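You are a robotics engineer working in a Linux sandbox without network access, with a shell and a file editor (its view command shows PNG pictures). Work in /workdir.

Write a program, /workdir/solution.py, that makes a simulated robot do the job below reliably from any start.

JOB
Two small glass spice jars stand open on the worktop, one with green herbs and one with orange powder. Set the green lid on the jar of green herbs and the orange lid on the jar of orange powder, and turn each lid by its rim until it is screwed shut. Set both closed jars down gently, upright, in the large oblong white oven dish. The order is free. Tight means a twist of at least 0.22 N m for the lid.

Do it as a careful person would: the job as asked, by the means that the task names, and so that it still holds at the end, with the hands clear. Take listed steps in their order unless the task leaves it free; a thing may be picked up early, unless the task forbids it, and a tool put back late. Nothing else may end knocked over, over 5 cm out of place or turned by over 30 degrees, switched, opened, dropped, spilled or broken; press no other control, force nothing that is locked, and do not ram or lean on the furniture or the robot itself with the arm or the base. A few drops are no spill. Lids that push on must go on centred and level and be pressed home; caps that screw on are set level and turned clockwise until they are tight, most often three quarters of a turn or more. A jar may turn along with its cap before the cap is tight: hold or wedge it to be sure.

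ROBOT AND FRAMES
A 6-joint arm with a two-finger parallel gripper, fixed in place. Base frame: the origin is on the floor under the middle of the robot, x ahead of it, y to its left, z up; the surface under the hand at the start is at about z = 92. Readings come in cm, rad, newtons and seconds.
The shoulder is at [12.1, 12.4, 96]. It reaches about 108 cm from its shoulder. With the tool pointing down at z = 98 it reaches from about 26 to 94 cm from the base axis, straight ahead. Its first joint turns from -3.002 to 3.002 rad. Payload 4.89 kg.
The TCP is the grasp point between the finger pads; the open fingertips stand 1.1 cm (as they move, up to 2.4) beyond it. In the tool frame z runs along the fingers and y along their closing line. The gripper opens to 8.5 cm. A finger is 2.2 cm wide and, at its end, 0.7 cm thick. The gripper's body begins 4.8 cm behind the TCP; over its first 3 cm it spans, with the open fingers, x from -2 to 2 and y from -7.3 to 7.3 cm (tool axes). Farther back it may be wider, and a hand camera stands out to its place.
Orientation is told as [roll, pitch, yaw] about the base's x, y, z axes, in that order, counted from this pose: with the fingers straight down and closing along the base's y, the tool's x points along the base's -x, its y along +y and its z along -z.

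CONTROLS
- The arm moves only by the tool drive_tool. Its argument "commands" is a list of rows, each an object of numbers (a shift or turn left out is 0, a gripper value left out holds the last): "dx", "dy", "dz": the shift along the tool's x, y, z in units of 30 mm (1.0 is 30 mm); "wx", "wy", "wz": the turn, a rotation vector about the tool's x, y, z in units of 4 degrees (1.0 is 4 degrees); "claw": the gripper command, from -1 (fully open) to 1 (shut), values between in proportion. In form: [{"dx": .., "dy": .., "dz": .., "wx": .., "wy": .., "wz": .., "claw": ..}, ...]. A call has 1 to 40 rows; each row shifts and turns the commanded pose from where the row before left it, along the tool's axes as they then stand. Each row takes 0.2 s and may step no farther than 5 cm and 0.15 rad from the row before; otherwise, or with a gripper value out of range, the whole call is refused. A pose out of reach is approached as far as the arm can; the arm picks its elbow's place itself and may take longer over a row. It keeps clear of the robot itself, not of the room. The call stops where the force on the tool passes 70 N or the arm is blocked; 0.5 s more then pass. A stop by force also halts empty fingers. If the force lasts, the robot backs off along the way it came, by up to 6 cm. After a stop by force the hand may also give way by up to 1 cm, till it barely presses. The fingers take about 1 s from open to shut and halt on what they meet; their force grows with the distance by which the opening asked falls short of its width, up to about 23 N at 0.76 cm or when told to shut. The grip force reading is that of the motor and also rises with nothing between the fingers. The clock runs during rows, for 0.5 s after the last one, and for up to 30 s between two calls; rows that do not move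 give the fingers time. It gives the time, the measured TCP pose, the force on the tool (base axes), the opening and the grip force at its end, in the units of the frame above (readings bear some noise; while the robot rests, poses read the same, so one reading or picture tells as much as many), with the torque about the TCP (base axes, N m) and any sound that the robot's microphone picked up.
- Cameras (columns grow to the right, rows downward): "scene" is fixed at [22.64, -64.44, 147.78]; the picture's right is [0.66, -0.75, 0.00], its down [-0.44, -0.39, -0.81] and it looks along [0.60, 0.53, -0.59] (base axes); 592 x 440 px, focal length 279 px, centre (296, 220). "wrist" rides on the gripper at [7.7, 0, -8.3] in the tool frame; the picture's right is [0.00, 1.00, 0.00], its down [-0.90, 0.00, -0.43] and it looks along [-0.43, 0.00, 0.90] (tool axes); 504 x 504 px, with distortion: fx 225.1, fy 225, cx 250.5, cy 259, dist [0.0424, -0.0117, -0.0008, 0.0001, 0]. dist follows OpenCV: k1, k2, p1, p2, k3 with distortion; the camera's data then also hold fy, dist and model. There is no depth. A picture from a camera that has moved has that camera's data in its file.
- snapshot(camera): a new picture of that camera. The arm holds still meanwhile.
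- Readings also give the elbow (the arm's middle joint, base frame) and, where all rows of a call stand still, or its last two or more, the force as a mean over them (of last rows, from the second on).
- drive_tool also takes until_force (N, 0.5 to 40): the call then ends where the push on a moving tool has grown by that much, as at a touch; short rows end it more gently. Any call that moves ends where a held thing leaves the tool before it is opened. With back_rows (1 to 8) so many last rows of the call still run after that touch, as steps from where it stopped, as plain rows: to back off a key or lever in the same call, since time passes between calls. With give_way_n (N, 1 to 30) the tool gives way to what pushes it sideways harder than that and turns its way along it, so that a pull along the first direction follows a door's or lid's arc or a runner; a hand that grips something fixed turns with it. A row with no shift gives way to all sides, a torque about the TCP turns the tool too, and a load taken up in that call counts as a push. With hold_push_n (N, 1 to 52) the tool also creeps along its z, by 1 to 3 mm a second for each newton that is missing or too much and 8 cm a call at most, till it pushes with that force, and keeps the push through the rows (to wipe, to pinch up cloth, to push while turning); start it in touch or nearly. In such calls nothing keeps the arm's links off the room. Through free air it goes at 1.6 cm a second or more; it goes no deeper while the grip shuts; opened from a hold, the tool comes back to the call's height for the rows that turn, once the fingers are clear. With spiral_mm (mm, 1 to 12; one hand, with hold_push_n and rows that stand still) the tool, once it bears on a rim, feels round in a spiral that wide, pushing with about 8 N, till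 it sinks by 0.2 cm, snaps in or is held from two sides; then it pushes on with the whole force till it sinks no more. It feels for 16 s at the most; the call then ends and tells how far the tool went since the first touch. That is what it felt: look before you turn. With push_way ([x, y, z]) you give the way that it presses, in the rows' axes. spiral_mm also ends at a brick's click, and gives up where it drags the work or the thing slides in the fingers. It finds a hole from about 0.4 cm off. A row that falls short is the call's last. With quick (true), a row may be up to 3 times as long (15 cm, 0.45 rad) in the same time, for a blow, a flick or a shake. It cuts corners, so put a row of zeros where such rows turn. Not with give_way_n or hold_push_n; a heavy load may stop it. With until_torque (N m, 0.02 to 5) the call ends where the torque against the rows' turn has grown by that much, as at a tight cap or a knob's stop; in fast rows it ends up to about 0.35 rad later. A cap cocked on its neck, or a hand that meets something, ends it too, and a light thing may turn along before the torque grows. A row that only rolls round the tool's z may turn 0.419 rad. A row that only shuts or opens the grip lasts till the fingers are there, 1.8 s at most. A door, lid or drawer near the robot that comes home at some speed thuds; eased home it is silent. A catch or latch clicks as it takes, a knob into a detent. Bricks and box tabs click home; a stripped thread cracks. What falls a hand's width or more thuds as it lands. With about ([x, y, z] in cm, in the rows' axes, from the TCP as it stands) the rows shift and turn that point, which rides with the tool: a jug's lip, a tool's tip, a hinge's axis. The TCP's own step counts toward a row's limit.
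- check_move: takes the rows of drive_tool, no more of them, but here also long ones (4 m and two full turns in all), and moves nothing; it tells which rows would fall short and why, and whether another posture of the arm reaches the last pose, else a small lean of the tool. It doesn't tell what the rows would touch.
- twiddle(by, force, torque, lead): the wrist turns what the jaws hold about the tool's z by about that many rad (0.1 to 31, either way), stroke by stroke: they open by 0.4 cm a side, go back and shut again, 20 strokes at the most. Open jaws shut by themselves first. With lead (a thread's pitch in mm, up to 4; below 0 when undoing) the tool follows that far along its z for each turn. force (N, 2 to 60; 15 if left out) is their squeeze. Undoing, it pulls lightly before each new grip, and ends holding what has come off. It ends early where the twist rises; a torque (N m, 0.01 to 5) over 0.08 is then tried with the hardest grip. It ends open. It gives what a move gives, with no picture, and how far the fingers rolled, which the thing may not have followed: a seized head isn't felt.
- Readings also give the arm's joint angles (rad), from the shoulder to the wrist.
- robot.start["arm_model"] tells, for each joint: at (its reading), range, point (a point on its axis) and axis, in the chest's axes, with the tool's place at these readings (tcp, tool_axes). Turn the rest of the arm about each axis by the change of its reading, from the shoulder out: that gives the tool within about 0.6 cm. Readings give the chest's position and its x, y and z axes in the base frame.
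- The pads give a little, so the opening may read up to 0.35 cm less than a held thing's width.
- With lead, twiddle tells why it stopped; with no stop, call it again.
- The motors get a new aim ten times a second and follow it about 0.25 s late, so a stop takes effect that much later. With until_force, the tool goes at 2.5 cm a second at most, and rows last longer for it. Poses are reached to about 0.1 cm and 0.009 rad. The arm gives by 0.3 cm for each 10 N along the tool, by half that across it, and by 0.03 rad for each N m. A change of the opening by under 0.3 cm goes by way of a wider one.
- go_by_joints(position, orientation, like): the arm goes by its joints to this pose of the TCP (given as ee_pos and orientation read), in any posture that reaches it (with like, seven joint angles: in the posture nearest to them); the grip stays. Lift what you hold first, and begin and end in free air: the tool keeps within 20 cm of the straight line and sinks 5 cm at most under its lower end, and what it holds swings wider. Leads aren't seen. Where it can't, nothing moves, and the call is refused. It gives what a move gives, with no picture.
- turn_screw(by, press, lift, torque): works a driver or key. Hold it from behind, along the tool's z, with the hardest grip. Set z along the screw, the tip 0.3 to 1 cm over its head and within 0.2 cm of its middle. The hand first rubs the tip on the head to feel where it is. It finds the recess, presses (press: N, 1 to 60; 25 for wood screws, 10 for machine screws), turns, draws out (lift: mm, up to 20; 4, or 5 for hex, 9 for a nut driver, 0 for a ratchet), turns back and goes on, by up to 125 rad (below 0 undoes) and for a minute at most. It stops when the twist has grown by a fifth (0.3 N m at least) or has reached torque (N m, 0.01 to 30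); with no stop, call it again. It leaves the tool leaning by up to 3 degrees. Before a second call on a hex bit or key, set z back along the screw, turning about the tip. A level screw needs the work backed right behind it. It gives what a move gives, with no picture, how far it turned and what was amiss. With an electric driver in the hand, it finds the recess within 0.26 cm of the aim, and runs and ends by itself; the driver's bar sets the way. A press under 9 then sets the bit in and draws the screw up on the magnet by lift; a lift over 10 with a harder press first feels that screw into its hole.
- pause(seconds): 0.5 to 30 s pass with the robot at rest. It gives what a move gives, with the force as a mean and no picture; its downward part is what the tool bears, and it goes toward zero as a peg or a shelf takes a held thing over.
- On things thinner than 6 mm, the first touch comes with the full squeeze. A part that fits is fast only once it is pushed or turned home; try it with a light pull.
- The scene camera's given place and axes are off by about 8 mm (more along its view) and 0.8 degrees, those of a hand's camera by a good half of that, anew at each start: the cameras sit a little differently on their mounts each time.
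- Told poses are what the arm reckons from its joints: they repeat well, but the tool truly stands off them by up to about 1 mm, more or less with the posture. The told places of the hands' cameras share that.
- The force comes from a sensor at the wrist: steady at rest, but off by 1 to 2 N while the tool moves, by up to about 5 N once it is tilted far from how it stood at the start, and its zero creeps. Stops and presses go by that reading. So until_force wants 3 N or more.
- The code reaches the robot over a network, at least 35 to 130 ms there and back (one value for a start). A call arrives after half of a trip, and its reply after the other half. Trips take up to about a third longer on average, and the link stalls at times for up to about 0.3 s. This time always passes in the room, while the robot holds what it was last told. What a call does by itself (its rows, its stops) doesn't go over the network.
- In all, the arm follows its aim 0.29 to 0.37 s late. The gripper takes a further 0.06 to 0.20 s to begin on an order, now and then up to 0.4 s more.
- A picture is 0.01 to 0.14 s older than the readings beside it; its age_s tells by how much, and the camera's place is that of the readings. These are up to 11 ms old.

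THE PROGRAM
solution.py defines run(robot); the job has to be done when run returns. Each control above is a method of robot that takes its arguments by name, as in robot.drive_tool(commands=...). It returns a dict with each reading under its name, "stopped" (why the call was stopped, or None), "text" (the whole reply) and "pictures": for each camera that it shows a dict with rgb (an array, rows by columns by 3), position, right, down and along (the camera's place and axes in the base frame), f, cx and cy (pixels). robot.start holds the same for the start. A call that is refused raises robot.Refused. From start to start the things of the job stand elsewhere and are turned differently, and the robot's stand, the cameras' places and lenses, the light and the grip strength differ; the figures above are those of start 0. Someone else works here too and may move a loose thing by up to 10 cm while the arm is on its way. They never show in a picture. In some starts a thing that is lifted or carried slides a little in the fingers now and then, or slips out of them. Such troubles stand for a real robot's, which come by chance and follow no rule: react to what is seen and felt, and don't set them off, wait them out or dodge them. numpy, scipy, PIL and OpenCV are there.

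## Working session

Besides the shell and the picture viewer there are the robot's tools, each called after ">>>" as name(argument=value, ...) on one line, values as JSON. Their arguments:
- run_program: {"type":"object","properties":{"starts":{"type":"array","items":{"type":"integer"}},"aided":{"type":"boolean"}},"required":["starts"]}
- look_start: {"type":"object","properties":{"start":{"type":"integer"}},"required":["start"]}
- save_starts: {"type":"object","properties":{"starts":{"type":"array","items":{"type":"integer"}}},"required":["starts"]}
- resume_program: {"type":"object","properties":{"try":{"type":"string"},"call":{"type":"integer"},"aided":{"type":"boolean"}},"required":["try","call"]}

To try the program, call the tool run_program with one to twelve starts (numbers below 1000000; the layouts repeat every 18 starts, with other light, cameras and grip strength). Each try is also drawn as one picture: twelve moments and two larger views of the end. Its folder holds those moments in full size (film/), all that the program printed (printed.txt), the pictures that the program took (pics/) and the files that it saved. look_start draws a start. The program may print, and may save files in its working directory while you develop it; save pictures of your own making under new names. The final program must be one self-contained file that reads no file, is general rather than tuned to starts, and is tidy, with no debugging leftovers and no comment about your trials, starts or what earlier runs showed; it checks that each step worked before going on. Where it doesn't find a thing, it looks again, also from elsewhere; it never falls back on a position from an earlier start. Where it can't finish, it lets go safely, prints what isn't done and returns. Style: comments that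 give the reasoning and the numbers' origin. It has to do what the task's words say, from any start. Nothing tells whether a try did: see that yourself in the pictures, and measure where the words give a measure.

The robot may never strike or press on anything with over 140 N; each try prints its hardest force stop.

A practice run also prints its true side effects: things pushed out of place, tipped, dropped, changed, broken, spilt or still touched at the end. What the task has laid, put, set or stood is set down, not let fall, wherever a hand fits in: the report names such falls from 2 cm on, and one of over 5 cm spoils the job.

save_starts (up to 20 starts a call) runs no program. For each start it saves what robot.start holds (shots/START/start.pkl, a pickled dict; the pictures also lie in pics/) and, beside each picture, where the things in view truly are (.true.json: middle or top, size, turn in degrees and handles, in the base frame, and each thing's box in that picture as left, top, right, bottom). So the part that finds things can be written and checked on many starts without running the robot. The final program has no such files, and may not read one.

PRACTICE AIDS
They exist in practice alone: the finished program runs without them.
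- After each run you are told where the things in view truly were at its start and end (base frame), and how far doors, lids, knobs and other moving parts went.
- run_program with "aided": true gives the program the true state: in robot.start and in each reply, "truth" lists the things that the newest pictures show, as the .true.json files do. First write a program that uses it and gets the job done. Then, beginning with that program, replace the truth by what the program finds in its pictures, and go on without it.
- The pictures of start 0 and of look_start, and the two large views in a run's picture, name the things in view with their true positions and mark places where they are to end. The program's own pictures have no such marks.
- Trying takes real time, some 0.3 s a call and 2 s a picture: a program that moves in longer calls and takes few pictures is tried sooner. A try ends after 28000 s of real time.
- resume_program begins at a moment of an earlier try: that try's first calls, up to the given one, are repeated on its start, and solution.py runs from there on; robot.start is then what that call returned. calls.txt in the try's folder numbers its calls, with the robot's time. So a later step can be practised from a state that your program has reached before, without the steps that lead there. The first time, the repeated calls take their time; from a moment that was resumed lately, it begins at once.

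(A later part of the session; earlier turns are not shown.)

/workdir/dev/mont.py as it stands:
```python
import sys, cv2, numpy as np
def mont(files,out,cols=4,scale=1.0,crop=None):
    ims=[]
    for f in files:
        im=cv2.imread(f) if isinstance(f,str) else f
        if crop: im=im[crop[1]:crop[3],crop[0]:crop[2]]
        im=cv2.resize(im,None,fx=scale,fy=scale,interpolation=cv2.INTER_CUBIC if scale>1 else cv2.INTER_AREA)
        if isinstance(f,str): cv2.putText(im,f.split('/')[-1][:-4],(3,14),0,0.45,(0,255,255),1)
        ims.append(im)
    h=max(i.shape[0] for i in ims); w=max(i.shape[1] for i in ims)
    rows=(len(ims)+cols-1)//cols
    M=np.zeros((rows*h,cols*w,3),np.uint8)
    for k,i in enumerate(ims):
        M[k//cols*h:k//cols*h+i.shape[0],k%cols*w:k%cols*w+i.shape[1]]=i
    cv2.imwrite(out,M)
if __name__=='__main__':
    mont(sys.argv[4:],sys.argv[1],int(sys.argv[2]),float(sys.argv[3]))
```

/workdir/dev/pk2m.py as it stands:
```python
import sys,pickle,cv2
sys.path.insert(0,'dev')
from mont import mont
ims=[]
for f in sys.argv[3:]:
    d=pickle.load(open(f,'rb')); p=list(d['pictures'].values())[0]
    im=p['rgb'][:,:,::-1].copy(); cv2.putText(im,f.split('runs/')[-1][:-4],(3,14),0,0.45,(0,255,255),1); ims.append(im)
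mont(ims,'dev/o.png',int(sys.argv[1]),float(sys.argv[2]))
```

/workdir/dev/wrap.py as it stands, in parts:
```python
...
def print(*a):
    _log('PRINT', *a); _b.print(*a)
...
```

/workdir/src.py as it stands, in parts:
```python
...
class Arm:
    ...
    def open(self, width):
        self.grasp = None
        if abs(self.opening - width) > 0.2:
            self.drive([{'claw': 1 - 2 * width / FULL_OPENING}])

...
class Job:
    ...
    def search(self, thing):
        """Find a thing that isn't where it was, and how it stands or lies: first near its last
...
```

>>> resume_program(try="057_start57", call=272, aided=true)

```text
start 57: the program ran to its end; ended at 438 s after 7 calls; force stops 0; side effects: spice jar/cap is still touched; picture: runs/058_start57/film.png
truly, at the start (base frame, cm): spice jar middle [91.6, -24.2, 97.0], turned -151.0 degrees; spice jar middle [73.1, -18.5, 97.0], turned -172.0 degrees; oven dish middle [52.2, -51.0, 95.0], turned -1.0 degrees
truly, at the end (base frame, cm): spice jar middle [74.1, -18.7, 97.1], turned -152.0 degrees; oven dish middle [51.8, -52.4, 95.0], turned 1.0 degrees; lid middle [74.4, -18.5, 101.8], turned -30.0 degrees; cutlery drawer middle [78.1, -20.9, 76.6], slid to 0.0 (shut 0.0, open 40.0); measuring jug middle [102.0, -36.7, 98.3], turned -51.0 degrees
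truly, parts that move: sweet pepper tuna can ring pull turns from 0 (shut) to 95 (open) degrees: -0 at the start, -0 to -0 on the way, -0 at the end; cutlery drawer slides from 0 (shut) to 400 (open) mm: 0 at the start, 0 to 0 on the way, 0 at the end; towel drawer slides from 0 (shut) to 400 (open) mm: 0 at the start, 0 to 0 on the way, 0 at the end
open [75.05, -17.99, 102.88] [-0.4, -0.2, -1.4] 5.51 0.1 [('spice jar', [74.1, -18.7, 97.1], -152.0, 5), ('lid', [74.4, -18.5, 101.8], -30.0, 5)]
wait [75.05, -17.99, 102.88] [-0.2, 0.1, -1.3] 5.51 0.0 [('spice jar', [74.1, -18.7, 97.1], -152.0, 5), ('lid', [74.4, -18.5, 101.8], -30.0, 5)]
wait [75.05, -17.99, 102.88] [-0.3, 0.0, -1.3] 5.51 0.0 [('spice jar', [74.1, -18.7, 97.1], -152.0, 5), ('lid', [74.4, -18.5, 101.8], -30.0, 5)]
wait [75.05, -17.99, 102.89] [-0.2, -0.1, -1.1] 5.51 0.1 [('spice jar', [74.1, -18.7, 97.1], -152.0, 5), ('lid', [74.4, -18.5, 101.8], -30.0, 5)]
```

```bash
cd /workdir && ls runs/058_start57 runs/058_start57/pics; python3 dev/pk2m.py 2 1.0 runs/058_start57/snap_1.pkl runs/057_start57/snap_25.pkl; grep "#27[45] \|#25[78] " runs/057_start57/log.txt | cut -c1-100
```

```text
runs/058_start57:
calls.txt
film
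film.png
log.txt
pics
printed.txt
snap_1.pkl
snap_2.pkl
snap_3.pkl
solution.py

runs/058_start57/pics:
315_wrist.json
315_wrist.png
319_wrist.json
319_wrist.png
320_scene.json
320_scene.png
    #257 1 t 410.6 74.91 -18.08 106.96 o 0.007 0.004 2.161 F -0.5 0.0 -0.1 M 0.01 -0.09 0.0 op 3.83 
    #258 3 t 411.9 75.03 -18.06 106.33 o -0.004 0.0 2.152 F -0.5 0.0 0.4 M 0.01 -0.09 0.01 op 3.83 2
   #274 1 t 435.9 75.03 -18.0 103.48 o -0.002 -0.003 2.159 F 0.0 -0.1 -0.1 M 0.02 -0.01 0.01 op 5.54
   #275 1 t 437.8 75.03 -17.99 103.5 o -0.002 -0.003 2.159 F -0.8 -0.4 0.1 M 0.05 -0.12 0.0 op 4.16 
```

View /workdir/dev/o.png

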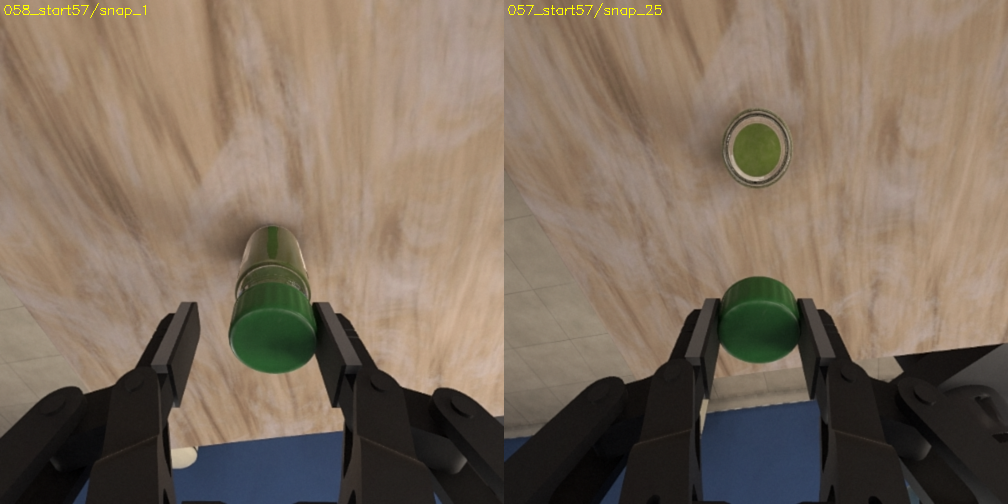

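```bash
cd /workdir && grep -B32 "closed to 0.0" runs/057_start54/log.txt | cut -c1-230 | sed 's/ o [-0-9. ]* F/ F/; s/STOP[0-9]*: force on tool c/STOP/'; cat > dev/stick.py <<'EOF'
import glob,re
import numpy as np
pat=re.compile(r'#(\d+) (\d+) .*?t (\S+) (\S+) (\S+) (\S+) o .* F (\S+) (\S+) (\S+) M .* op (\S+) (\S+) j6')
n=0; H=[]
for f in sorted(glob.glob('runs/0[3-9]*_start*/log.txt')):
    prev=None
    for l in open(f):
        m=pat.search(l)
        if not m: continue
        L=re.search(r' l (\S+) (\S+) (\S+) (\S+) (\d+)',l[m.end():]); S=re.search(r' s (\S+) (\S+) (\S+) (\S+) (\d+)',l[m.end():])
        cur=dict(n=m[1],op=float(m[10]),z=float(m[6]),Fz=float(m[9]),L=L and np.array([float(x) for x in L.groups()]),S=S and np.array([float(x) for x in S.groups()]),g=float(m[11]))
        if prev and 3.7<prev['op']<4.0 and cur['op']>5 and prev['L'] is not None and prev['S'] is not None and cur['L'] is not None:
            d=np.hypot(*(cur['L']-prev['L'])[:2]); depth=prev['L'][2]+0.9-(prev['z']-2.26)
            H.append((depth,d))
            if d>0.35: print(f[5:16],cur['n'],'depth',round(depth,2),'moved',round(d,2),'Fz',cur['Fz'],'tilt',cur['L'][4],'G',prev['g'])
        prev=cur
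H=np.array(H); print(len(H)); c,b=np.histogram(H[:,0],np.arange(1.0,3.3,0.1)); print(list(zip(b.round(1).tolist(),c.tolist())))
EOF
python3 dev/stick.py
```

```text
   #443 4 hold_pu=25.61 t 772.7 69.92 -33.23 103.21 F 1.8 4.6 23.1 M 0.03 -0.07 0.01 op 3.88 19.4 j6 -2.627  s 70.0 -33.2 97.0 -58.0 1 l 69.9 -33.3 101.5 93.0 1
   #444 2 hold_pu=25.61 t 773.9 70.05 -33.35 103.15 F 3.8 2.3 22.4 M -0.16 -0.19 0.17 op 3.88 19.6 j6 -1.831  s 70.0 -33.4 97.0 -103.0 0 l 70.0 -33.4 101.5 48.0 0
   #445 4 hold_pu=27.44 t 775.5 70.02 -33.4 103.14 F 5.0 4.0 25.8 M -0.05 -0.26 0.01 op 3.88 19.5 j6 -1.824  s 70.0 -33.4 97.0 -104.0 0 l 70.0 -33.4 101.4 48.0 0
   #446 2 hold_pu=27.44 t 776.7 69.81 -33.49 102.75 F 1.5 2.7 18.7 M -0.08 -0.1 0.2 op 3.91 20.0 j6 -1.03  s 69.8 -33.5 97.0 -145.0 0 l 69.8 -33.5 101.5 6.0 0
   > grip_lid <jar of green herbs [ 69.81 -33.49  97.2 ] ax[0. 0. 1.]> 1.13
    #447 4 hold_pu=2.00 t 778.3 69.73 -33.46 102.78 F 1.3 2.5 0.6 M 0.03 -0.13 0.0 op 3.91 20.1 j6 -1.023  s 69.7 -33.4 97.0 -145.0 0 l 69.8 -33.4 101.5 6.0 0
    #448 1 t 780.6 69.66 -33.51 102.55 F -0.8 0.3 0.1 M -0.05 -0.12 0.01 op 5.51 0.0 j6 -1.025  s 69.7 -33.4 97.0 -145.0 0 l 69.7 -33.4 101.5 6.0 0
    #449 7 t 782.8 69.83 -33.46 103.21 F -0.9 0.4 -0.1 M -0.06 -0.12 0.0 op 5.51 0.0 j6 -1.799  s 69.7 -33.4 97.0 -145.0 0 l 69.7 -33.4 101.5 6.0 0
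    #450 1 t 784.4 69.83 -33.46 103.23 F -0.8 0.7 0.3 M -0.09 -0.07 -0.01 op 3.88 19.7 j6 -1.799  s 69.8 -33.4 97.0 -145.0 1 l 69.8 -33.4 101.5 6.0 1
   #451 4 hold_pu=26.60 t 785.9 69.79 -33.47 103.21 F -2.7 6.2 24.8 M 0.02 0.06 -0.02 op 3.88 20.2 j6 -1.801  s 69.8 -33.4 97.0 -145.0 1 l 69.8 -33.4 101.5 6.0 0
   #452 8 hold_pu=26.60 t 788.3 69.97 -33.57 102.76 F 0.9 1.9 24.1 M 0.01 -0.16 0.23 op 3.88 19.0 j6 -0.138  s 70.0 -33.6 97.0 127.0 0 l 70.0 -33.6 101.5 -82.0 0
   > grip_lid <jar of green herbs [ 69.97 -33.57  97.2 ] ax[0. 0. 1.]> 1.13
    #453 4 hold_pu=2.00 t 789.9 69.94 -33.56 102.77 F 3.9 1.6 2.9 M -0.12 -0.32 0.06 op 3.88 19.8 j6 -0.131  s 70.0 -33.6 97.0 127.0 0 l 70.0 -33.6 101.5 -82.0 0
    #454 1 t 791.7 69.94 -33.56 102.78 F -0.7 0.3 -0.3 M -0.04 -0.08 0.01 op 5.47 0.1 j6 -0.131  s 70.0 -33.6 97.0 127.0 0 l 70.0 -33.6 101.5 -82.0 0
    #455 14 t 795.3 69.74 -33.62 103.02 F -0.8 0.3 -0.1 M -0.05 -0.09 0.0 op 5.47 0.0 j6 -1.796  s 70.0 -33.6 97.0 127.0 0 l 70.0 -33.6 101.5 -82.0 0
    #456 1 t 797.5 69.75 -33.63 103.04 F -0.1 0.5 -0.4 M -0.07 -0.03 0.0 op 3.91 19.5 j6 -1.796  s 69.9 -33.5 97.0 127.0 1 l 69.8 -33.5 101.5 -82.0 1
   #457 4 hold_pu=28.27 t 799.4 69.9 -33.73 102.95 F 3.0 2.0 25.9 M 0.03 -0.16 0.02 op 3.88 20.2 j6 -1.801  s 70.0 -33.6 97.0 127.0 0 l 70.0 -33.6 101.5 -82.0 0
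   #458 2 hold_pu=28.27 t 800.6 69.87 -33.69 102.63 F 1.0 2.5 23.5 M 0.01 -0.25 0.21 op 3.91 19.5 j6 -1.005  s 70.0 -33.6 97.0 85.0 0 l 70.0 -33.6 101.5 -125.0 0
   > grip_lid <jar of green herbs [ 69.87 -33.69  97.2 ] ax[0. 0. 1.]> 1.13
    #459 4 hold_pu=2.00 t 802.2 69.84 -33.68 102.64 F 2.7 1.9 1.3 M -0.1 -0.33 0.06 op 3.91 19.2 j6 -0.998  s 70.0 -33.6 97.0 84.0 0 l 70.0 -33.6 101.5 -125.0 0
    #460 1 t 803.6 69.72 -33.76 102.47 F 0.2 0.3 -0.1 M -0.09 0.04 0.02 op 5.51 0.1 j6 -0.998  s 69.6 -32.8 97.0 86.0 2 l 69.7 -32.9 101.5 -123.0 2
    #461 7 t 805.8 69.8 -33.71 103.25 F -0.5 0.3 -0.4 M -0.04 -0.04 -0.01 op 5.51 0.4 j6 -1.799  s 69.1 -32.6 97.1 99.0 5 l 69.3 -32.9 101.6 -110.0 5
    #462 1 t 807.9 69.84 -33.68 103.28 F -0.4 -0.3 2.5 M 0.05 -0.03 0.0 op 4.05 19.8 j6 -1.799  s 69.6 -32.6 97.2 99.0 8 l 70.1 -33.0 101.6 -110.0 8
   #463 4 hold_pu=25.74 t 809.4 69.82 -33.84 103.22 F -3.1 2.0 25.4 M 0.29 0.05 0.04 op 4.08 19.5 j6 -1.803  s 69.6 -32.7 97.2 99.0 9 l 70.1 -33.1 101.6 -110.0 9
   #464 2 hold_pu=25.74 t 810.7 69.82 -33.81 103.14 F -1.1 2.7 24.1 M 0.4 -0.05 0.09 op 4.11 19.8 j6 -1.004  s 70.4 -32.7 97.2 53.0 11 l 70.5 -33.5 101.6 -156.0 11
   #465 4 hold_pu=27.72 t 812.2 69.83 -34.04 102.91 F -0.1 -0.3 23.4 M 0.08 -0.27 0.01 op 4.15 20.1 j6 -0.998  s 70.4 -32.8 97.2 52.0 13 l 70.5 -33.8 101.5 -157.0 13
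   #466 2 hold_pu=27.72 t 813.5 69.79 -33.92 102.69 F -1.7 1.5 25.0 M 0.26 -0.41 0.07 op 4.22 19.9 j6 -0.208  s 70.9 -33.2 97.2 6.0 15 l 70.4 -34.2 101.5 158.0 15
   > grip_lid <jar of green herbs [ 69.79 -33.92  97.2 ] ax[0. 0. 1.]> 1.13
    #467 4 hold_pu=2.00 t 815.0 69.77 -33.91 102.73 F 0.6 1.9 2.6 M 0.07 -0.22 0.03 op 4.22 19.6 j6 -0.202  s 70.9 -33.2 97.2 6.0 15 l 70.4 -34.2 101.5 158.0 15
    #468 1 t 816.4 69.69 -33.96 102.57 F -0.6 0.8 0.4 M -0.1 -0.06 0.03 op 5.47 0.0 j6 -0.197  s 70.9 -32.8 97.2 6.0 12 l 70.5 -33.6 101.6 158.0 12
    #469 14 t 820.0 69.84 -33.92 103.12 F -1.0 0.1 -0.5 M -0.01 -0.14 0.01 op 5.47 0.1 j6 -1.799  s 71.4 -31.9 97.0 12.0 0 l 71.4 -31.9 101.5 162.0 0
    #470 1 t 821.8 69.84 -33.93 103.13 F -0.7 -0.1 -0.3 M -0.02 -0.08 0.02 op 0.0 15.9 j6 -1.799  s 71.4 -31.6 97.1 8.0 4
 PRINT Trying again: the fingers closed to 0.0 cm, not 3.9.
036_start43 275 depth 2.08 moved 0.86 Fz -0.3 tilt 1.0 G 24.5
036_start43 281 depth 2.12 moved 0.41 Fz 0.0 tilt 0.0 G 26.7
036_start43 304 depth 2.05 moved 1.3 Fz -0.1 tilt 11.0 G 25.9
039_start40 358 depth -0.23 moved 0.51 Fz 0.0 tilt 90.0 G 32.7
039_start48 210 depth 1.48 moved 0.4 Fz 0.0 tilt 0.0 G 28.0
039_start50 265 depth 2.05 moved 1.41 Fz 0.2 tilt 3.0 G 25.0
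051_start55 353 depth 2.08 moved 1.36 Fz 0.2 tilt 8.0 G 26.0
051_start58 148 depth 2.1 moved 0.73 Fz -0.7 tilt 4.0 G 38.9
051_start58 154 depth 2.19 moved 0.45 Fz -0.6 tilt 0.0 G 31.6
051_start62 219 depth 2.06 moved 0.76 Fz 1.7 tilt 1.0 G 23.9
057_start54 182 depth 2.0 moved 0.36 Fz 0.1 tilt 0.0 G 20.0
057_start54 460 depth 2.02 moved 0.76 Fz -0.1 tilt 2.0 G 19.2
057_start57 273 depth 1.96 moved 0.86 Fz -1.4 tilt 5.0 G 27.4
605
[(1.0, 0), (1.1, 0), (1.2, 0), (1.3, 2), (1.4, 39), (1.5, 113), (1.6, 88), (1.7, 31), (1.8, 62), (1.9, 56), (2.0, 43), (2.1, 36), (2.2, 30), (2.3, 20), (2.4, 13), (2.5, 13), (2.6, 14), (2.7, 5), (2.8, 11), (2.9, 14), (3.0, 3), (3.1, 3)]
```

```bash
cd /workdir && wc -l src.py && sed -n 1,420p src.py
```

```text
1402 src.py
"""Screw the lids on two spice jars and stand both jars in the oven dish.

The hand camera surveys the worktop, and the wood grain in its pictures corrects its mount.
Each thing is looked at again from close by before it is touched. A lid is seated by touch, run
down and tightened while the hand presses the jar on the worktop; where that holds too little,
the jar is braced on the dish as well. What slips from the fingers is found and set upright.

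Units are cm, rad, N and N m, in the base frame unless a comment says otherwise.
"""
import itertools
from dataclasses import dataclass, field, replace

import cv2
import numpy as np
from scipy import ndimage
from scipy.optimize import least_squares, minimize
from scipy.spatial import cKDTree
from scipy.spatial.transform import Rotation

UP = np.array([0.0, 0.0, 1.0])
ANY_WAY, LEVEL_WAYS = np.eye(3), np.eye(3)[:2]

# ---- The things, as measured ---------------------------------------------------------------
TABLE = 92.0
LID_RADIUS, LID_HEIGHT = 1.95, 1.8
JAR_RADIUS, JAR_HEIGHT = 2.15, 10.0
FILL_LEVEL = 6.5        # above the foot: here the contents show all round, over the label
BORE_RADIUS = 1.4       # the disc of contents that is seen through the neck
SEATED = 9.8            # above the foot: the middle of a lid that rests on the thread's start
CLOSED = 9.5            # the same after three quarters of a turn
PITCH = 0.4
JAR_WEIGHT = 1.3
DISH_HALF = np.array([15.25, 11.0])     # outside of the rim, without the handles
DISH_HANDLE = 17.5
DISH_RIM, DISH_FLOOR = TABLE + 6.0, TABLE + 0.6
CLUTTER_TOP = TABLE + 13.0              # what isn't recognised is taken to be as tall as a jug
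CLUTTER_OVERHANG = 5.0                  # and to have a handle that stands out over its foot

# Colours as directions in the plane of log(R/G) and log(G/B), counted from the worktop's own
# colour so that the light's cast drops out: from and to in degrees, and the least strength.
TINTS = {'orange lid': (25, 60, 0.33), 'orange powder': (60, 92, 0.35),
         'green herbs': (95, 132, 0.2), 'green lid': (132, 185, 0.26)}

# ---- The robot, from its description and arm_model -----------------------------------------
SHOULDER = np.array([6.0, 0.0, 96.0])   # on the first joint's axis
SIDE_OFFSET, WRIST_LINK, TOOL_LENGTH = 13.3, 10.0, 24.2
SPAN = 81.0             # upper arm and forearm make 81.7; the elbow is to stay a little bent
WORK_SPAN = 79.5        # more bend where the hand has to press and turn
ROLL_LIMIT = 2.95       # the last joint ends at 3.05
WOUND_BACK = -2.6       # from here one clockwise stroke gives over three quarters of a turn
CAMERA_ARM = 7.7        # the hand camera stands this far out along the tool's x
FULL_OPENING = 8.5
TIP, PAD_HALF = 2.26, 1.1   # fingertips beyond the TCP at a jar's width; half a pad's width
PINCH = 1.3             # things are held this far beyond the TCP, near the pads' ends
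PAD_GIVE = 0.35         # the opening reads up to this much less than what is held
DEEP_SLIDE = 4.0        # from a jar's middle to its lid
TOUCH = 4.0             # twice what the force reading is off by while the tool moves

TIGHT = 0.22
PROOF = TIGHT + 0.035   # a stop by torque goes by the reading's peaks, which stand out this far
MAX_PUSH = 42.0         # holds a jar against 0.29 N m; more would only strain the thread
STRONG_GRIP = 31.0      # from this grip force on, the pads pass on that much of a push


class Setback(Exception):
    """A step didn't work; the scene is looked at anew and the step is tried again."""


class Stuck(Exception):
    """There is no point in trying this jar again."""


# ============================================================================================
# Geometry
# ============================================================================================

def unit(vector):
    return vector / np.linalg.norm(vector)


def heading(angle):
    """Level unit vectors at these angles about the vertical."""
    return np.stack([np.cos(angle), np.sin(angle), np.zeros_like(angle)], -1)


def at_height(point, z):
    return np.array([point[0], point[1], z])


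def level_distance(a, b):
    return np.linalg.norm((a - b)[..., :2], axis=-1)


def bearing(point):
    return np.arctan2(point[1] - SHOULDER[1], point[0] - SHOULDER[0])


def wrap(angle):
    return (angle + np.pi) % (2 * np.pi) - np.pi


def grid(middle, reach, cell):
    """A level square of points round middle, indexed by x and y."""
    steps = np.arange(-reach, reach + cell / 2, cell)
    x, y = np.meshgrid(steps, steps, indexing='ij')
    return middle + np.stack([x, y, np.zeros_like(x)], -1)


def cylinder(centre, axis, radius, height, rings=2, count=48):
    """Points on rings of a cylinder, from end to end."""
    across = unit(np.cross(axis, np.eye(3)[np.argmin(np.abs(axis))]))
    turn = np.linspace(0, 2 * np.pi, count, endpoint=False)[:, None]
    ring = radius * (np.cos(turn) * across + np.sin(turn) * np.cross(axis, across))
    return np.concatenate([centre + ring + s * axis
                           for s in np.linspace(-height / 2, height / 2, rings)])


@dataclass(frozen=True, eq=False)
class Pose:
    """A pose of the TCP with a level closing line. The yaw isn't wrapped, so that it also tells
    how far the wrist is wound. A lean below 0 points the fingers along the yaw's heading."""
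    position: np.ndarray
    yaw: float
    lean: float = 0.0

    @property
    def axes(self):
        return tool_axes([0.0, self.lean, self.yaw])

    def at(self, z):
        return replace(self, position=at_height(self.position, z))

    def shifted(self, shift):
        return replace(self, position=self.position + shift)

    def line_to(self, goal, step, turn):
        """Poses up to goal, at most step and turn apart."""
        shift, spin, tip = goal.position - self.position, goal.yaw - self.yaw, goal.lean - self.lean
        count = int(np.ceil(max(np.linalg.norm(shift) / step, np.hypot(spin, tip) / turn, 1)))
        return [Pose(self.position + s * shift, self.yaw + s * spin, self.lean + s * tip)
                for s in np.arange(1, count + 1) / count]

    def posture(self):
        """The span from shoulder to wrist, the last joint's angle and the two wrist housings."""
        axes = self.axes
        wrist = self.position - TOOL_LENGTH * axes[:, 2]
        radius = max(level_distance(wrist, SHOULDER), SIDE_OFFSET)
        swing = bearing(wrist) - np.arcsin(SIDE_OFFSET / radius)
        side = heading(swing + np.pi / 2)
        link = unit(np.cross(axes[:, 2], side))
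        knuckle = wrist - WRIST_LINK * link
        forearm_end = knuckle - SIDE_OFFSET * side
        roll = np.arctan2(link @ axes[:, 1], -link @ axes[:, 0])
        roll += 2 * np.pi * round((swing - self.yaw - roll) / (2 * np.pi))
        return np.linalg.norm(forearm_end - SHOULDER), roll, [knuckle, forearm_end]

    def reachable(self, span=SPAN):
        needed, roll, _ = self.posture()
        return needed <= span and abs(roll) <= ROLL_LIMIT

    def pulled_in(self):
        """This pose, drawn toward the robot as far as the arm's length asks."""
        pose = self
        while pose.posture()[0] > SPAN and level_distance(pose.position, SHOULDER) > 30:
            pose = pose.shifted(-0.25 * heading(bearing(pose.position)))
        return pose


def tool_axes(orientation):
    return Rotation.from_euler('xyz', orientation).as_matrix() * [-1, 1, -1]


def yaw_for_roll(point, roll):
    """The yaw at which an upright tool over point has its last joint at roll."""
    return bearing(point) - np.arcsin(SIDE_OFFSET / level_distance(point, SHOULDER)) - roll


def all_yaws(point):
    return yaw_for_roll(point, np.linspace(-2.8, 2.8, 29))


@dataclass(eq=False)
class Thing:
    """A lid or a jar. Its axis points to its top; its tint shows best at mark along that axis."""
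    name: str
    tint: str
    radius: float
    height: float
    mark: float
    centre: np.ndarray = None
    axis: np.ndarray = field(default_factory=UP.copy)
    fallen: bool = False    # it has slipped, and where and how it lies is still to be seen

    @property
    def spot(self):
        return self.centre + self.mark * self.axis

    @property
    def tilt(self):
        return np.arccos(np.clip(self.axis[2], -1, 1))

    @property
    def half_extent(self):
        """How far it reaches above and below its centre."""
        return self.height / 2 * abs(self.axis[2]) + self.radius * np.sin(self.tilt)

    def settle(self):
        """At rest on a level surface its axis is either upright or level."""
        self.axis = unit(self.axis * (UP if abs(self.axis[2]) > 0.7 else 1 - UP))

    def points(self):
        return cylinder(self.centre, self.axis, self.radius, self.height,
                        int(self.height) + 2, 16)


class Lid(Thing):
    def __init__(self, colour):
        super().__init__(f'{colour} lid', f'{colour} lid', LID_RADIUS, LID_HEIGHT, 0.0)
        self.top_known = True   # after a fall it isn't known which side is up


class Jar(Thing):
    def __init__(self, contents, lid):
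        super().__init__(f'jar of {contents}', contents, JAR_RADIUS, JAR_HEIGHT,
                         FILL_LEVEL - JAR_HEIGHT / 2)
        self.contents, self.lid = contents, lid
        self.lidded = False     # its lid rests on it
        self.turned = 0.0       # how far the lid has been turned since
        self.closed = False     # the thread has bitten
        self.tightened = False  # all that can be done to tighten it has been done
        self.tight = False      # and the lid was felt to take the torque
        self.placed = False     # it was set down in the dish, and didn't fall into it

    def count_lid(self, lidded):
        """Count the lid on top as part of the jar, which is then known by its colour, or not."""
        foot = self.centre - self.height / 2 * UP
        self.lidded, self.turned = lidded, 0.0
        self.tint, self.height, level = ((self.lid.tint, CLOSED + LID_HEIGHT / 2, CLOSED) if lidded
                                         else (self.contents, JAR_HEIGHT, FILL_LEVEL))
        self.centre, self.mark = foot + self.height / 2 * UP, level - self.height / 2
        self.lid.centre, self.lid.axis = foot + SEATED * UP, UP


@dataclass(eq=False)
class Dish:
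    """The oven dish; u runs along it and v across it."""
    centre: np.ndarray
    angle: float

    def world(self, uv, z):
        uv = np.asarray(uv, float)
        return (at_height(self.centre, z) + uv[..., :1] * heading(self.angle)
                + uv[..., 1:] * heading(self.angle + np.pi / 2))

    def local(self, points):
        return (points - self.centre) @ heading(self.angle + np.array([0, np.pi / 2])).T

    def covers(self, points, margin=0.0):
        return np.all(np.abs(self.local(points)) < DISH_HALF + margin, -1)

    def points(self):
        """Its walls, which flare by 1.5 cm from the floor to the rim, and its handles."""
        uv = grid(np.zeros(3), DISH_HANDLE, 0.5)[..., :2].reshape(-1, 2)
        inside = np.min(DISH_HALF - np.abs(uv), 1)
        wall = uv[(inside >= -0.25) & (inside < 1.1)]
        handles = uv[(np.abs(uv[:, 0]) > DISH_HALF[0]) & (np.abs(uv[:, 1]) < 7)]
        return np.concatenate([self.world(wall, z) for z in np.arange(DISH_RIM, TABLE, -1.5)]
                              + [self.world(handles, DISH_RIM)])


# ============================================================================================
# Seeing
# ============================================================================================

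class View:
    """A picture of the hand camera. mount is shared by all views: the shift and the rotation
    vector, in the camera's axes, by which the camera truly stands off its told place."""

    def __init__(self, picture, mount):
        self.mount = mount
        self.told_place = np.array(picture['position'], float)
        self.told_axes = np.array([picture[key] for key in ('right', 'down', 'along')], float).T
        self.focal = np.array([picture['f'], picture['fy']])
        self.middle = np.array([picture['cx'], picture['cy']]) - 0.5    # to pixel centres
        self.distortion = picture['dist']
        # Logarithms make shade and exposure an offset; the 10 tames the grain of dark pixels.
        rgb = cv2.GaussianBlur(np.asarray(picture['rgb'], np.float32), (0, 0), 0.7)
        self.log = np.log(rgb + 10)
        self.bright = self.log.mean(2)
        self.chroma = -np.diff(self.log, axis=2)
        self.clear = np.ones_like(self.bright)
        self.balance(grid(at_height(self.told_place, TABLE), 20, 1))

    def balance(self, table_points):
        """Count brightness and colour from the worktop's, and mask the hand, which is black."""
        seen = table_points[self.sample(self.clear, table_points) > 0.99]
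        if len(seen) > 50:
            self.bright -= np.median(self.sample(self.bright, seen))
            self.chroma -= np.median(self.sample(self.chroma, seen), 0)
        black = (self.bright < -0.75) & (np.linalg.norm(self.chroma, axis=2) < 0.33)
        labels, _ = ndimage.label(ndimage.binary_opening(black, np.ones((3, 3))))
        hand = black & np.isin(labels, labels[-2][labels[-2] > 0])     # it enters from below
        self.clear = 1 - cv2.dilate(np.float32(hand), np.ones((7, 7)))

    def hide(self, points):
        cv2.fillConvexPoly(self.clear, cv2.convexHull(np.int32(self.project(points))), 0)

    def camera(self, mount=None):
        mount = self.mount if mount is None else mount
        return (self.told_place + self.told_axes @ mount[:3],
                self.told_axes @ Rotation.from_rotvec(mount[3:]).as_matrix())

    def project(self, points):
        place, axes = self.camera()
        local = (points - place) @ axes
        x, y = (local[..., i] / np.maximum(local[..., 2], 0.01) for i in (0, 1))
        k1, k2, p1, p2, _ = self.distortion
        r2 = np.minimum(x * x + y * y, 3.0)     # the polynomial holds within the picture only
        scale = 1 + k1 * r2 + k2 * r2 * r2
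        bent = np.stack([x * scale + 2 * p1 * x * y + p2 * (r2 + 2 * x * x),
                         y * scale + 2 * p2 * x * y + p1 * (r2 + 2 * y * y)], -1)
        return np.clip(bent * self.focal + self.middle, -2000, 2000)

    def sample(self, image, points):
        """The image's values where these points appear, 0 outside of it."""
        pixels = np.float32(self.project(points))
        if pixels.ndim == 2:
            return self.sample(image, points[None])[0]
        return cv2.remap(image, pixels, None, cv2.INTER_LINEAR)

    def mask(self, tint):
        low, high, strength = TINTS[tint]
        angle = np.degrees(np.arctan2(self.chroma[..., 1], self.chroma[..., 0])) % 360
        mask = ((angle >= low) & (angle < high) & (self.bright > -1.3)
                & (np.linalg.norm(self.chroma, axis=2) > strength))
        return np.float32(ndimage.binary_fill_holes(mask))     # glare may bleach a lid's top

    def grain(self, plane):
        """The fine texture on a grid of the worktop, 0 where the hand is in the way."""
        flat = self.sample(self.bright, plane)
        seen = cv2.erode(self.sample(self.clear, plane), np.ones((11, 11))) > 0.99
        return seen * (cv2.GaussianBlur(flat, (0, 0), 0.7) - cv2.GaussianBlur(flat, (0, 0), 3))


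# All that the hand can look at, in cells of about one pixel's size from survey height.
MAP_MIDDLE, MAP_REACH, MAP_CELL = np.array([50.0, -15.0, TABLE]), 75, 0.25
MAP = grid(MAP_MIDDLE, MAP_REACH, MAP_CELL)
CELLS = MAP[::4, ::4]


def calibrate(views, mount):
    """Correct mount in place, till the worktop's grain falls on the same spots in all views."""
    probes = np.float32(np.mgrid[10:len(MAP) - 10:10, 10:len(MAP) - 10:10].reshape(2, -1).T)

    def rays(view, cells):
        place, axes = view.camera()
        return view, (MAP[0, 0] + MAP_CELL * np.c_[cells[:, ::-1], np.zeros(len(cells))]
                      - place) @ axes

    def landing(view, directions, guess):
        place, axes = view.camera(guess)
        directions = directions @ axes.T
        return place[:2] + directions[:, :2] * (TABLE - place[2]) / directions[:, 2:]

    # The told mount may be off by 2 cm between two views; a second round works within 0.5 cm.
    for levels, slack in ((1, 8), (0, 2)):
        grains = [np.uint8(np.clip(128 + 800 * view.grain(MAP), 0, 255)) for view in views]
        matches = []
        for i, j in itertools.combinations(range(len(views)), 2):
            flow = dict(winSize=(19, 19), maxLevel=levels, minEigThreshold=1e-3)
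            there, found, _ = cv2.calcOpticalFlowPyrLK(grains[i], grains[j], probes, None, **flow)
            back, returned, _ = cv2.calcOpticalFlowPyrLK(grains[j], grains[i], there, None, **flow)
            good = ((found & returned)[:, 0] > 0) & (np.linalg.norm(back - probes, axis=1) < 0.3)
            good &= np.linalg.norm(there - probes, axis=1) < slack
            matches.append((rays(views[i], probes[good]), rays(views[j], there[good])))
        mount[:] = least_squares(
            lambda guess: np.concatenate([(landing(*a, guess) - landing(*b, guess)).ravel()
                                          for a, b in matches] + [0.1 * guess]),
            mount, loss='cauchy', f_scale=0.06, x_scale=[1, 1, 1, 0.02, 0.02, 0.02]).x


def bare_worktop(views):
    """Two masks on MAP, in 1 cm cells: where the views agree on a grain of the colour of wood,
    and where at least two of them have a free sight."""
    grains = [np.clip(view.grain(MAP), -0.04, 0.04) for view in views]
    power = [cv2.blur(grain * grain, (11, 11)) for grain in grains]
    agreement, pairs = np.zeros((2, *MAP.shape[:2]))
    for i, j in itertools.combinations(range(len(views)), 2):
        both = (grains[i] != 0) & (grains[j] != 0)
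        agreement += both * (cv2.blur(grains[i] * grains[j], (11, 11))
                             / np.sqrt(np.abs(power[i] * power[j]) + 1e-12))
        pairs += both
    matched = cv2.blur(agreement, (7, 7)) > 0.3 * cv2.blur(pairs, (7, 7)) + 1e-6
    # White and grey things have a fifth less red to their blue than the wood has.
    warmth = sum(view.sample(view.chroma.sum(2) * view.clear, MAP) for view in views)
    seen = sum(view.sample(view.clear, MAP) for view in views)
    wooden = cv2.blur(warmth / np.maximum(seen, 1), (9, 9)) > -0.14
    bare = ndimage.binary_opening(matched & wooden, np.ones((7, 7)))
    return bare[::4, ::4], pairs[::4, ::4] > 0


def vote(views, tint, around, reach, levels):
    """Where a patch of this tint and of a lid's size lies within reach of around, at one of the
    levels, by the agreement of the views; None if there is none."""
    masks = [view.mask(tint) * view.clear for view in views]
    planes = np.array([grid(at_height(around, z), reach, 0.4) for z in levels])
    scores = []
    for plane in planes:
        hits = sum(view.sample(mask, plane) for view, mask in zip(views, masks))
        seen = sum(view.sample(view.clear, plane) for view in views)
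        share = hits / np.maximum(seen, (len(views) + 1) // 2)
        # A 2.8 cm square less a 9 cm one: a bowl of the same colour scores nothing.
        scores.append(cv2.blur(share, (7, 7)) - cv2.blur(share, (23, 23)))
    scores = np.array(scores) * (level_distance(planes, SHOULDER) < 102)    # the arm's reach
    if scores.max() < 0.25:
        return None
    labels, _ = ndimage.label(scores > 0.8 * scores.max())
    return planes[labels == labels.flat[scores.argmax()]].mean(0)
```

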